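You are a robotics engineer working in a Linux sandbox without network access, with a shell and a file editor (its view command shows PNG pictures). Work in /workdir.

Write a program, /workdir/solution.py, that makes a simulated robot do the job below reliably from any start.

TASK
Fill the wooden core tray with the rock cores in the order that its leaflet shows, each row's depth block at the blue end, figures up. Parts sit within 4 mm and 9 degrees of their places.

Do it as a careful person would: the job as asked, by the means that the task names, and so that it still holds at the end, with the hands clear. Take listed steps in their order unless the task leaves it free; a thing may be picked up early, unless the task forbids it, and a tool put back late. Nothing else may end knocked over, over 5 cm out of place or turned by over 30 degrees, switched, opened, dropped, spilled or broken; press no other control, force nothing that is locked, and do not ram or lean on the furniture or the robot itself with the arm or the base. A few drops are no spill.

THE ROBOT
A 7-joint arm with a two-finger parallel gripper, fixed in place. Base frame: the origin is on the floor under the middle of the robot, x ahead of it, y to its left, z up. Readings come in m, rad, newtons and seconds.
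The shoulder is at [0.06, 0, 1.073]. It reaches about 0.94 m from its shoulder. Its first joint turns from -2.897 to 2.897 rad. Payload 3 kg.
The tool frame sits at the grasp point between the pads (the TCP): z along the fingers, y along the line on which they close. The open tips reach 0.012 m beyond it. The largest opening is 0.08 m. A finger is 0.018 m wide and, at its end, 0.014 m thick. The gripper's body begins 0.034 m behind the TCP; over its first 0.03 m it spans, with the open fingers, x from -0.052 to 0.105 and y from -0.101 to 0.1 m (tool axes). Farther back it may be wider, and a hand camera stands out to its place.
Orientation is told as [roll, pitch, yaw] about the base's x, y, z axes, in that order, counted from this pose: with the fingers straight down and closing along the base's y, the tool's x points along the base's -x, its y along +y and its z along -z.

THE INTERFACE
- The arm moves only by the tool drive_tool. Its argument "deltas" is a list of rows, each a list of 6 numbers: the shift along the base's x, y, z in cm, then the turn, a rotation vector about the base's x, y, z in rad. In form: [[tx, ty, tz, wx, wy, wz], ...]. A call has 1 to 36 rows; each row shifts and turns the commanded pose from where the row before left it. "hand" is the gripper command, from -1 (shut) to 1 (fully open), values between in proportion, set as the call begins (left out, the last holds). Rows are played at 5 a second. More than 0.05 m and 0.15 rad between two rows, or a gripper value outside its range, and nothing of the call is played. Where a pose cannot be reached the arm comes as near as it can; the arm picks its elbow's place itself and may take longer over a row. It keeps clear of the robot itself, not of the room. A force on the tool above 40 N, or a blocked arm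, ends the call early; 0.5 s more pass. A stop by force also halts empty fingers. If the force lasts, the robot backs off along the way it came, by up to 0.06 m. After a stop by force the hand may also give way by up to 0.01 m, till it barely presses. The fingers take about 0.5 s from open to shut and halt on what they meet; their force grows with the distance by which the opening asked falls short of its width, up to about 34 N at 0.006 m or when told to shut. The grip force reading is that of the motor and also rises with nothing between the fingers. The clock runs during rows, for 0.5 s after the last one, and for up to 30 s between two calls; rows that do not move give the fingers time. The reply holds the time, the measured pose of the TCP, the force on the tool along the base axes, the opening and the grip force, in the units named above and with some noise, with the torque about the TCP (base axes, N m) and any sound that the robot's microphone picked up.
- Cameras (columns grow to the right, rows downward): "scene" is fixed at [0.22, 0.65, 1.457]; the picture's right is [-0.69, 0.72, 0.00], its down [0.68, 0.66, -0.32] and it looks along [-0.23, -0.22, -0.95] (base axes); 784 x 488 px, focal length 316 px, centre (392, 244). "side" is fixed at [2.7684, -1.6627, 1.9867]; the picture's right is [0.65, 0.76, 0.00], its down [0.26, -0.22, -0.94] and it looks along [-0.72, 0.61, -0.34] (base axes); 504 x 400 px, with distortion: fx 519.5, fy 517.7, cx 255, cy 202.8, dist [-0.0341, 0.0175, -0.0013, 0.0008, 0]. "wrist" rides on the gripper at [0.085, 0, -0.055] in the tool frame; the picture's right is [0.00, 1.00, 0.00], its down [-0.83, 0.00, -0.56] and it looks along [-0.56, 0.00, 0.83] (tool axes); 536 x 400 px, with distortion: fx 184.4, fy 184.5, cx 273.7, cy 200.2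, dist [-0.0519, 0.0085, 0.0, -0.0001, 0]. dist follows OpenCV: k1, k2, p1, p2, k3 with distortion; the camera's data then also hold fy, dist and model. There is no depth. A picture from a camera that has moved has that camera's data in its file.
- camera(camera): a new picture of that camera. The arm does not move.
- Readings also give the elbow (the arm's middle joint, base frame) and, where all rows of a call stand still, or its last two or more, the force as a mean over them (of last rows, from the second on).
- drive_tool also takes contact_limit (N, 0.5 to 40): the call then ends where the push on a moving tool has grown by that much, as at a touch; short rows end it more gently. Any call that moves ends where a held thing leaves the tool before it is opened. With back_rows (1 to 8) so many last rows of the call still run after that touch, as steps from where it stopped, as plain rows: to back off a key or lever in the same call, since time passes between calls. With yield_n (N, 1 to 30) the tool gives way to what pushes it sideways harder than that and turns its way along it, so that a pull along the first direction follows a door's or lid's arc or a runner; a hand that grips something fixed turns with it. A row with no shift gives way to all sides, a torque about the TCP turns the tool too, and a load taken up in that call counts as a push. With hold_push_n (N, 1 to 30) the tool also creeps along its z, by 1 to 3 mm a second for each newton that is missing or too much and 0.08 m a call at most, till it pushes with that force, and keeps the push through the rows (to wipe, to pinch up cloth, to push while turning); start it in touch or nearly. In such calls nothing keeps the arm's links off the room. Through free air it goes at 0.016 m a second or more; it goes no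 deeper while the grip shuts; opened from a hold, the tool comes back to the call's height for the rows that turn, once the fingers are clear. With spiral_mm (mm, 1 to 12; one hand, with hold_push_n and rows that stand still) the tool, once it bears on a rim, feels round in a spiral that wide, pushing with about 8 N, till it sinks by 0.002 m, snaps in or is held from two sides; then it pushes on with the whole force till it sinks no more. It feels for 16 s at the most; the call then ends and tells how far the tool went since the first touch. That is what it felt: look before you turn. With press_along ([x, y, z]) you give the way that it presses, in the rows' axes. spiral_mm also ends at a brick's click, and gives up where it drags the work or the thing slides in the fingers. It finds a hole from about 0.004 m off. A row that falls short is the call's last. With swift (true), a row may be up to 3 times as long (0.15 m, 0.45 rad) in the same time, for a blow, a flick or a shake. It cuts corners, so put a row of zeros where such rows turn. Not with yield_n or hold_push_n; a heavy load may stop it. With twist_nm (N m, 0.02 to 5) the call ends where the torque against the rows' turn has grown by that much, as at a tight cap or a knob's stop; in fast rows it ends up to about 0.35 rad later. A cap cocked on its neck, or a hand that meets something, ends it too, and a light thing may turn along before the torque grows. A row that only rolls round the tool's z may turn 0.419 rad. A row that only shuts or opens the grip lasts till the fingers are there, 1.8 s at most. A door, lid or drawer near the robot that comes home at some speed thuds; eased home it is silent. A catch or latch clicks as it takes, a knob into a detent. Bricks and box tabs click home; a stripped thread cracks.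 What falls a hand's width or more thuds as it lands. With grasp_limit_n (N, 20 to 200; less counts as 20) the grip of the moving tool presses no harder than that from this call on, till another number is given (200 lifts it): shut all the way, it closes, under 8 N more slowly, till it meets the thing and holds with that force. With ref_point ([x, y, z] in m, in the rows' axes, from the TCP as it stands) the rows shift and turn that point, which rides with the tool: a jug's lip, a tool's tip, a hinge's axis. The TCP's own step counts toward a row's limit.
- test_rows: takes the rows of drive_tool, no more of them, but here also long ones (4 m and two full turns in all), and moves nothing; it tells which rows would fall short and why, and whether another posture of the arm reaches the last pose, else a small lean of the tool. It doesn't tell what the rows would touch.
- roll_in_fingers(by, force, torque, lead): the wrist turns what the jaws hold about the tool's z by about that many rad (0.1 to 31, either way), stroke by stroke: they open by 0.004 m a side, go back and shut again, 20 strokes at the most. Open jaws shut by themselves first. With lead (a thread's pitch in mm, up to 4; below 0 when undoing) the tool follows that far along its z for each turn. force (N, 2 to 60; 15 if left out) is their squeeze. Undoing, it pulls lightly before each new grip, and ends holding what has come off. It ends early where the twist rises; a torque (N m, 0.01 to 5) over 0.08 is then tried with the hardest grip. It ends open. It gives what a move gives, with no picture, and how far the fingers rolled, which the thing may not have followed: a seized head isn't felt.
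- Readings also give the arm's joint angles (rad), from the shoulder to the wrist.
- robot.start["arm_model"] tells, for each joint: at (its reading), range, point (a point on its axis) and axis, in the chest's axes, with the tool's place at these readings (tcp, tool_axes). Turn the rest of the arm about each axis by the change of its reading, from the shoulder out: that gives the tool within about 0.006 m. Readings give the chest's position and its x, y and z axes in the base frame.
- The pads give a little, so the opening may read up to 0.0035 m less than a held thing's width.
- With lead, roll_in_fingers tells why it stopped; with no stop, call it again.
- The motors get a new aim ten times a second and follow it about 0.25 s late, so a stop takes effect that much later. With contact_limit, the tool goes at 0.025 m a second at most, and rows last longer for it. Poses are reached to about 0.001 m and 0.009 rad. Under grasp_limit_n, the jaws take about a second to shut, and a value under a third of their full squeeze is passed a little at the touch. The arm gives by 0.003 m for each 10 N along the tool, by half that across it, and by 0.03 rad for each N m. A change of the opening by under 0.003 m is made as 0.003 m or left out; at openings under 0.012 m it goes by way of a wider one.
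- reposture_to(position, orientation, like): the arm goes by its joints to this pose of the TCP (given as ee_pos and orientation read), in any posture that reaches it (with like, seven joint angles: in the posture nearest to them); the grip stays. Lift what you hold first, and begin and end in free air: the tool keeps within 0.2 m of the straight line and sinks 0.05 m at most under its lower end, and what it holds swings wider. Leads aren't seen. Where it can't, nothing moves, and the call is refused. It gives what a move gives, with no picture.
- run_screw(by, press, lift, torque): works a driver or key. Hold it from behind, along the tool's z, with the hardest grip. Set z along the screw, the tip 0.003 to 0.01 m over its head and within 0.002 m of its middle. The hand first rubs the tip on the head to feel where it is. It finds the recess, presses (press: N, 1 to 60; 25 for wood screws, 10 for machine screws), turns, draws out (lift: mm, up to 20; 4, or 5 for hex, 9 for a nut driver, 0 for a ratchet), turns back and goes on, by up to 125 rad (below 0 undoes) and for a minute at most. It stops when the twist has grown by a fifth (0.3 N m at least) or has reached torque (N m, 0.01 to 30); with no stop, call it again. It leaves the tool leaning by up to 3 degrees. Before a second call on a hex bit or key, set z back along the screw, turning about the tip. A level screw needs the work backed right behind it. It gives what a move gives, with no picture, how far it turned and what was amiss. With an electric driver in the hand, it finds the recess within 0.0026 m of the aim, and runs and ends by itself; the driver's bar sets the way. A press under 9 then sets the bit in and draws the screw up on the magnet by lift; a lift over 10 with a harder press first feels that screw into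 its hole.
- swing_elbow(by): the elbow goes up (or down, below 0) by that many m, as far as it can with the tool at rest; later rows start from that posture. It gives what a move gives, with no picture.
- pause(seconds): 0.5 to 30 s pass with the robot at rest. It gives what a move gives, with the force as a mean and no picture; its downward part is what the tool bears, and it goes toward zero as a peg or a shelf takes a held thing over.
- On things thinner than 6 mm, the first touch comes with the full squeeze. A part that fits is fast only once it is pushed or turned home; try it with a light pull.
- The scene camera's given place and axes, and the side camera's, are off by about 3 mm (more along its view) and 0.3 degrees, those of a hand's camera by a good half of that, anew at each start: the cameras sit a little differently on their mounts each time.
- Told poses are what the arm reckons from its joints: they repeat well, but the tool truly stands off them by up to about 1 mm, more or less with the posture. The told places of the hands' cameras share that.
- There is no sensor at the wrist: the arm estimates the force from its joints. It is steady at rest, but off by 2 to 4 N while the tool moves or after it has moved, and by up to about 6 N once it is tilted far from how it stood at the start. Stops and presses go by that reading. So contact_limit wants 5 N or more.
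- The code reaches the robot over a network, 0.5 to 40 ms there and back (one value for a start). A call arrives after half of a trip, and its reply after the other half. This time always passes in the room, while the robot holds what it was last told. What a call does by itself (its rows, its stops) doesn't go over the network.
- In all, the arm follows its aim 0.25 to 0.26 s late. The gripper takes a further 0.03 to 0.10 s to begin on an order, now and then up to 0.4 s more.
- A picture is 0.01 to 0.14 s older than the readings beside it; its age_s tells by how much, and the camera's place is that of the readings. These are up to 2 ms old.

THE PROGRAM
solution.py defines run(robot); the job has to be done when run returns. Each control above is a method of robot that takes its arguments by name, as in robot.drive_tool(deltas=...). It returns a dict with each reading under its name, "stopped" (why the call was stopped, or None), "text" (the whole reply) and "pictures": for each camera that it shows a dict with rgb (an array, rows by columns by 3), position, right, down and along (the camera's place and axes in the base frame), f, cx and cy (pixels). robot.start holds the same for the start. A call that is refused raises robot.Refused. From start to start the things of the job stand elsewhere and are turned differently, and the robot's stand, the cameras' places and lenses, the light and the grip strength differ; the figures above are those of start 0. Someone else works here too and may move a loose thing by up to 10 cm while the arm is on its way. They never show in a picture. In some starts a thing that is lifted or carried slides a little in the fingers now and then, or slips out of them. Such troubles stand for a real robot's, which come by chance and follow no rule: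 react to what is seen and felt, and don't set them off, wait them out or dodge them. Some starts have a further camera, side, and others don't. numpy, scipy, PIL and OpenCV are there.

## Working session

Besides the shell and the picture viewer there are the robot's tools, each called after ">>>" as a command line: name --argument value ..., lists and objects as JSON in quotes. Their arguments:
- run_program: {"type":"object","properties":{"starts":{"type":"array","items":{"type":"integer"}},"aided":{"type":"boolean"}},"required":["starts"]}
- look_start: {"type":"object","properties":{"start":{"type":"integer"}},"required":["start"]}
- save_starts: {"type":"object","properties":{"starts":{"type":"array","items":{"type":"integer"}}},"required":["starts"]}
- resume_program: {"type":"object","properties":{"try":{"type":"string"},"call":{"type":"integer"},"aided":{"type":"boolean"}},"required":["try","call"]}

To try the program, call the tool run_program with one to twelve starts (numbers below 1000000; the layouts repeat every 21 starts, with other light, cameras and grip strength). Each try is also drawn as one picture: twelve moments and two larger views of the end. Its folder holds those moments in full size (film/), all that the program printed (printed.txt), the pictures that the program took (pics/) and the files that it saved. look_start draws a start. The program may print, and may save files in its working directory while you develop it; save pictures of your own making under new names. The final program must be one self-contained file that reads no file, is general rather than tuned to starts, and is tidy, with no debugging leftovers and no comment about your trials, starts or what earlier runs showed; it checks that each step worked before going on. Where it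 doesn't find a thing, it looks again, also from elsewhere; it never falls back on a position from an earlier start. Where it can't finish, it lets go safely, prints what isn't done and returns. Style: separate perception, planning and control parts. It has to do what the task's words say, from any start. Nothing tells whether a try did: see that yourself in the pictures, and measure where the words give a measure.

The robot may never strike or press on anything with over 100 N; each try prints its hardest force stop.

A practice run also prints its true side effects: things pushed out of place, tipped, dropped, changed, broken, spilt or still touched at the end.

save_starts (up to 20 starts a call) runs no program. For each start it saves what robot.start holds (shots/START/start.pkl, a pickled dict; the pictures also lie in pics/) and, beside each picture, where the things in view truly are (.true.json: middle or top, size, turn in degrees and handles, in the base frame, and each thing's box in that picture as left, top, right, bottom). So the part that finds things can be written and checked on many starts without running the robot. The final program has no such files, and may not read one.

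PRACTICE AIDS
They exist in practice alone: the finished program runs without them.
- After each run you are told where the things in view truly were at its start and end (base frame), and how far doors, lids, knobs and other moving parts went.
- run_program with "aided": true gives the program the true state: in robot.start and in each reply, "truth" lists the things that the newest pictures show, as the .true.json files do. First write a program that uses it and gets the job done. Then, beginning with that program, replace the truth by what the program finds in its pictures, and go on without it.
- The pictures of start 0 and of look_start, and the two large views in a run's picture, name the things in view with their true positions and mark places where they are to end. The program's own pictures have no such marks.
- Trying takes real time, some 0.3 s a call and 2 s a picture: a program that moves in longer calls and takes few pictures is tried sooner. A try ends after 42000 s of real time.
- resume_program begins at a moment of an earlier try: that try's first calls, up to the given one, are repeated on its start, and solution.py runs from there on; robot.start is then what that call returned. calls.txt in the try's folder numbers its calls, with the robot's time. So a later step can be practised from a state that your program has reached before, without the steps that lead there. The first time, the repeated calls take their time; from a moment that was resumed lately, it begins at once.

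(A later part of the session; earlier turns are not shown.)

View /workdir/dev/o1.png

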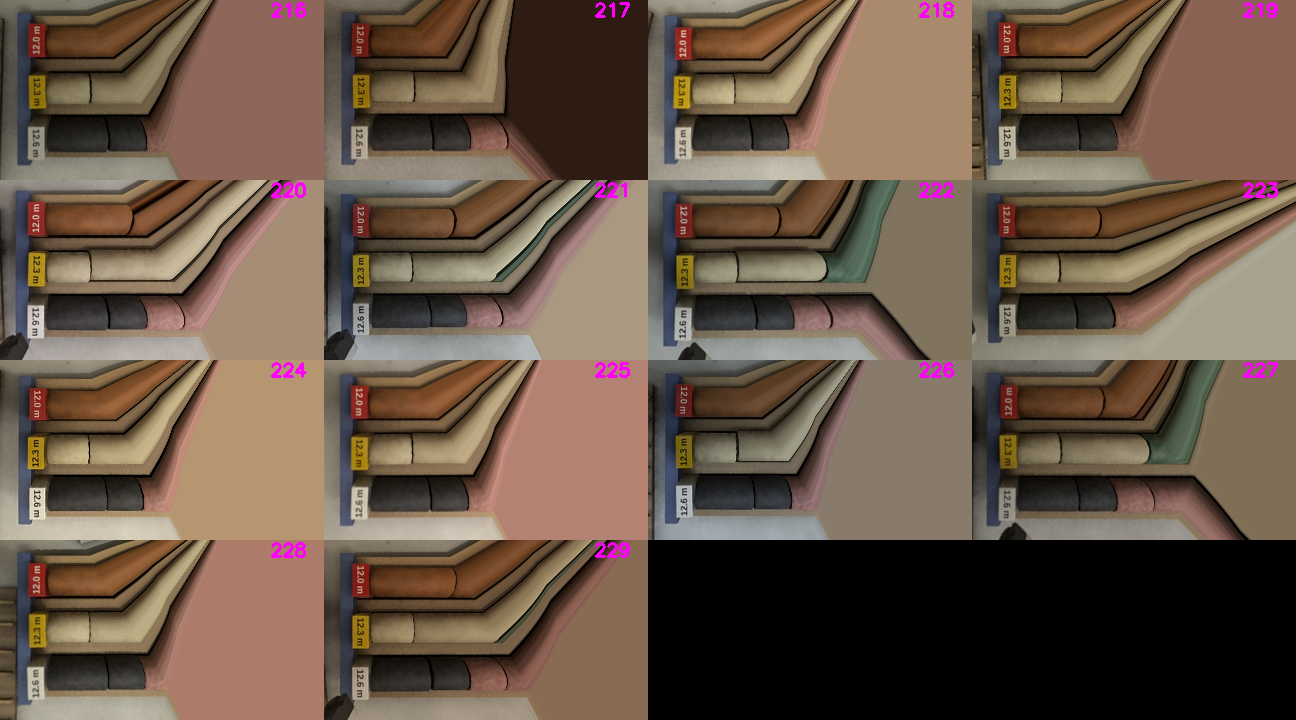

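View /workdir/dev/o.png

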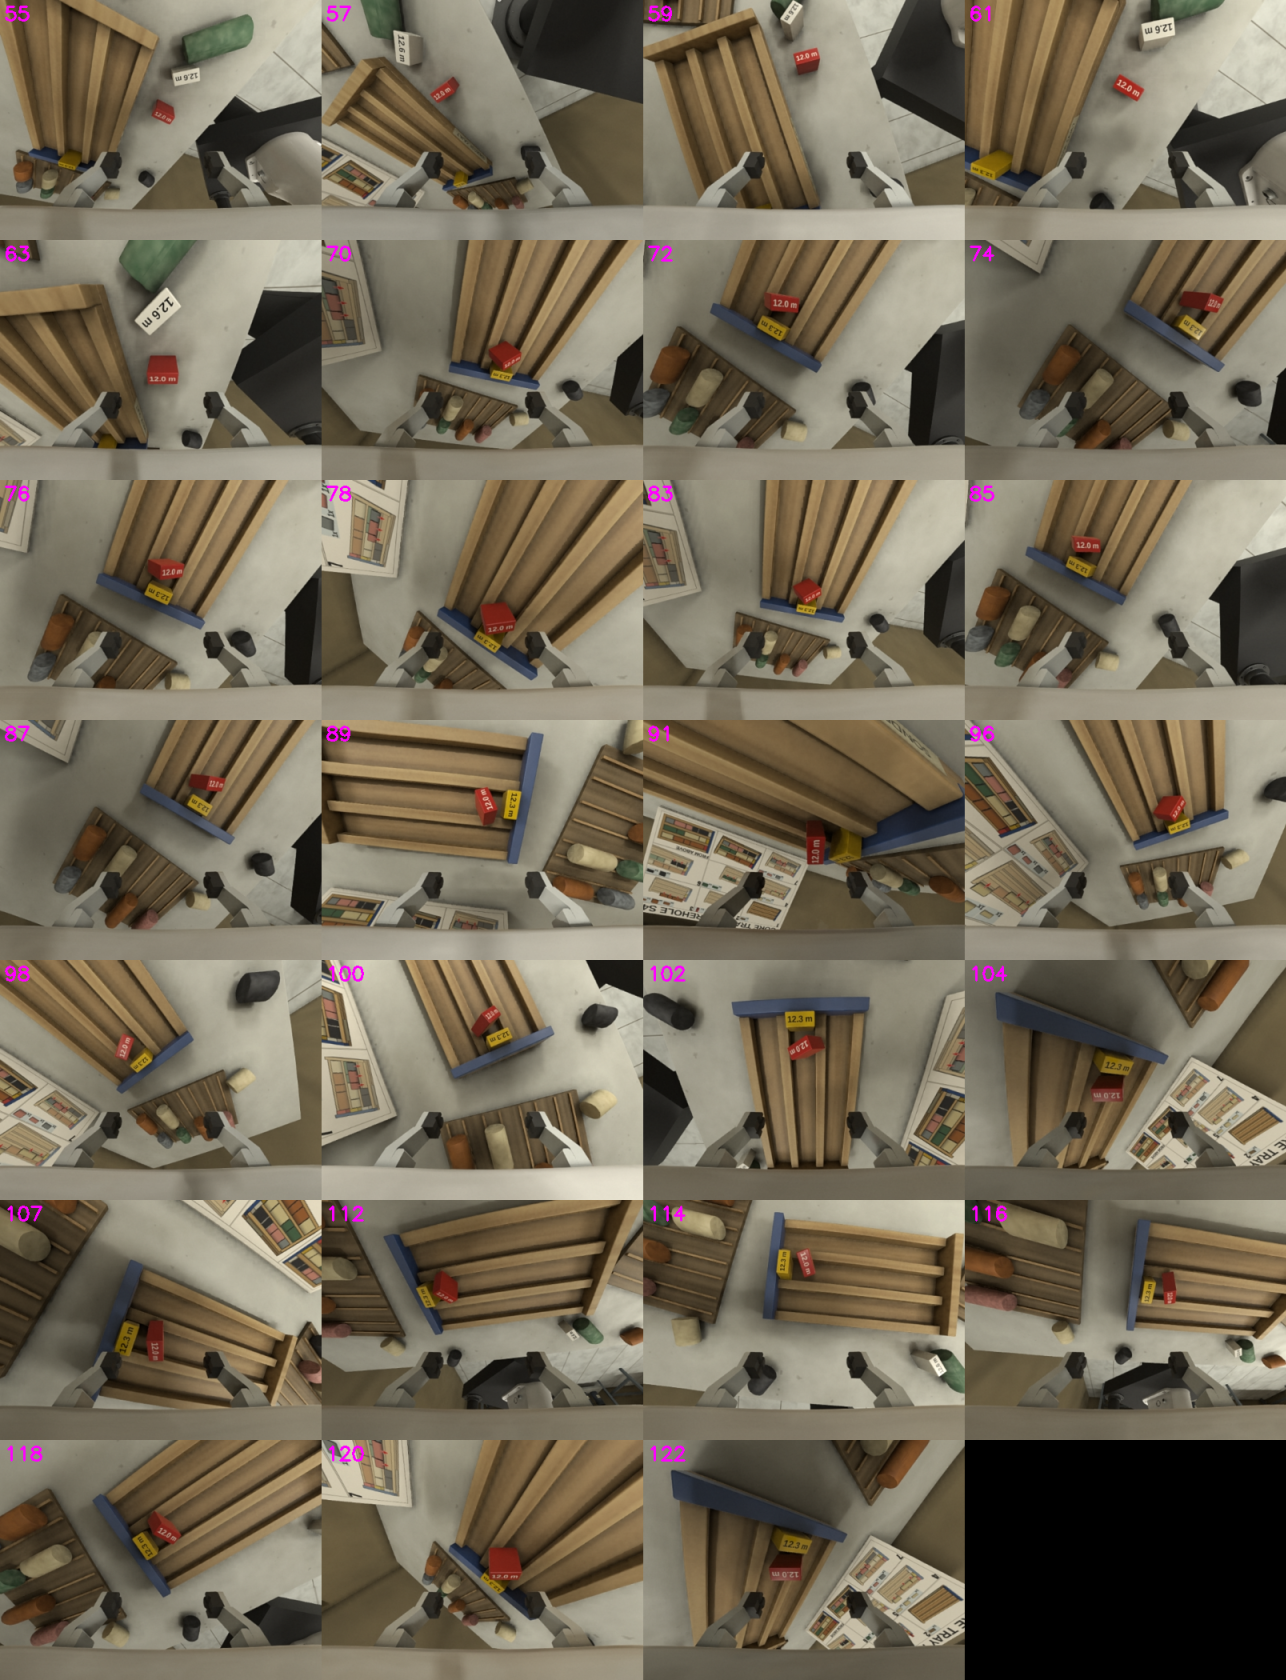

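```bash
cd /workdir && cmp dev/final_034.py solution.py && echo same && wc -l solution.py && python -m py_compile solution.py && echo compiles; grep -n -i -E "open\(|truth|pickle|imwrite|np\.load|leaflet" solution.py
```

```text
same
1986 solution.py
compiles
1:"""Fills the core tray with its depth blocks and rock cores as the leaflet shows.
22:LEAFLET_HALF = np.array([0.210, 0.1485, 0.0005])  # printed on its +z face
23:LEAFLET_SLOPE = np.radians(60)
33:# The leaflet's plan: for each row, from the tray's +y side on, the colour of its depth block and
324:    """All parts in the order of the leaflet's steps, evenly spaced along their rows."""
534:# Perception: tray, table and leaflet
776:def find_leaflet(tray, views, known=None):
777:    """The leaflet, which leans on its stand behind the tray."""
778:    count, shape = 1500, Box(LEAFLET_HALF)
781:        R = tray.pose.R @ turn(RANDOM.uniform(-0.45, 0.45, (count, 1)) * Z) @ turn(X * LEAFLET_SLOPE)
786:    return max(guesses, key=lambda leaflet: fit_edges(leaflet, views, np.array([0.005] * 3 + [0.02] * 3), [tray]))
826:    """The tray, the leaflet and the parts, as last seen."""
832:        self.table = self.leaflet = self.palette = None
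836:        return [body for body in (self.tray, self.leaflet, *self.parts)
1155:LEAFLET_STAND = Box(LEAFLET_HALF + (0.004, 0.004, 0.08), -0.078 * Z)
1252:        least = np.minimum(least, Body(LEAFLET_STAND, scene.leaflet.pose).distance(points).min(1))
1253:        bodies = scene.bodies(scene.leaflet, *without)
1719:        """Measures the tray, the wrist camera's mount, the light and the leaflet."""
1732:                scene.table, scene.leaflet = scene.tray.pose, find_leaflet(scene.tray, views)
1753:        scene.leaflet = find_leaflet(scene.tray.at(scene.table), views, scene.leaflet)
```

```bash
cd /workdir && sed -n 1,110p solution.py
```

```text
"""Fills the core tray with its depth blocks and rock cores as the leaflet shows.

Parts of this file: the things of the job, geometry, perception, planning, control, and the job
itself. Lengths are in m, angles in rad, poses in the base frame unless said otherwise.
"""
import copy
import itertools

import cv2
import numpy as np
from scipy import ndimage
from scipy.spatial import ConvexHull
from scipy.spatial.transform import Rotation

# ======================================================================================
# The things of the job
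# ======================================================================================

TABLE_Z = 0.74
CORE_RADIUS = 0.018
BLOCK_HALF = np.array([0.009, 0.018, 0.019])  # the figures are on its +z face
LEAFLET_HALF = np.array([0.210, 0.1485, 0.0005])  # printed on its +z face
LEAFLET_SLOPE = np.radians(60)

# Tray frame: origin under its middle, x from the blue end along the rows, z up.
ROW_LENGTH = 0.300
ROW_PITCH = 0.055
WALL = 0.015
FLOOR_TOP, DIVIDER_TOP, END_TOP = 0.015, 0.029, 0.041
TRAY_HALF = np.array([ROW_LENGTH / 2 + WALL, 1.5 * ROW_PITCH + WALL / 2])
TABLE_AREA = np.array([(-0.65, -0.255), (0.65, 0.445)])  # corners of the table top round the tray as first found

# The leaflet's plan: for each row, from the tray's +y side on, the colour of its depth block and
# then its cores, counted from the blue end.
PLAN = (
    ("red", ("sandstone", 0.095), ("sandstone", 0.040), ("sandstone", 0.065), ("limestone", 0.072)),
    ("yellow", ("limestone", 0.048), ("limestone", 0.096), ("schist", 0.048), ("schist", 0.080)),
    ("white", ("basalt", 0.068), ("basalt", 0.040), ("granite", 0.040), ("granite", 0.072), ("gneiss", 0.052)),
)

# Lightness, redness and yellowness against the table top (see Palette): mean and spread.
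COLOURS = {
    "red": ((-0.70, 0.630, -0.015), (0.50, 0.170, 0.035)),
    "yellow": ((-0.60, 0.135, 0.850), (0.38, 0.032, 0.220)),
    "white": ((-0.10, 0.000, 0.000), (0.30, 0.016, 0.020)),
    "sandstone": ((-0.80, 0.342, 0.373), (0.32, 0.036, 0.058)),
    "limestone": ((-0.20, 0.055, 0.156), (0.30, 0.019, 0.026)),
    "schist": ((-0.68, -0.220, 0.119), (0.32, 0.045, 0.035)),
    "basalt": ((-1.20, -0.048, -0.122), (0.30, 0.024, 0.032)),
    "granite": ((-0.48, 0.281, 0.011), (0.38, 0.032, 0.030)),
    "gneiss": ((-0.54, -0.055, -0.093), (0.25, 0.019, 0.024)),
    "wood": ((-0.52, 0.125, 0.185), (0.30, 0.028, 0.052)),
    "blue": ((-0.70, -0.177, -0.384), (0.32, 0.055, 0.080)),
}
LOOK_ALIKES = {"basalt": "gneiss", "gneiss": "basalt", "red": "granite"}

# ======================================================================================
# Geometry
# ======================================================================================

X, Y, Z = np.eye(3)


def norm(v):
    return np.linalg.norm(v, axis=-1)


def unit(v):
    return v / np.maximum(norm(v), 1e-12)[..., None]


def turn(vector):
    return Rotation.from_rotvec(vector).as_matrix()


def turn_vector(matrix):
    return Rotation.from_matrix(matrix).as_rotvec()


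def turn_onto(a, b):
    """The shortest turn that takes direction a to direction b."""
    return turn(unit(np.cross(a, b)) * np.arctan2(norm(np.cross(a, b)), a @ b))


def frame(y, z):
    return np.stack(np.broadcast_arrays(np.cross(y, z), y, z), -1)


def heading(angle):
    return np.array([np.cos(angle), np.sin(angle), 0.0])


def bearing(v):
    return np.arctan2(v[1], v[0])


def at_height(point, z):
    return np.array([point[0], point[1], z])


def lattice(*axes):
    return np.stack(np.meshgrid(*axes, indexing="ij"), -1).reshape(-1, len(axes))


class Pose:
    """A frame: its origin p and its axes, the columns of R."""

    def __init__(self, p=(0.0, 0.0, 0.0), R=np.eye(3)):
        self.p = np.array(p, float)
        self.R = np.array(R, float)
```

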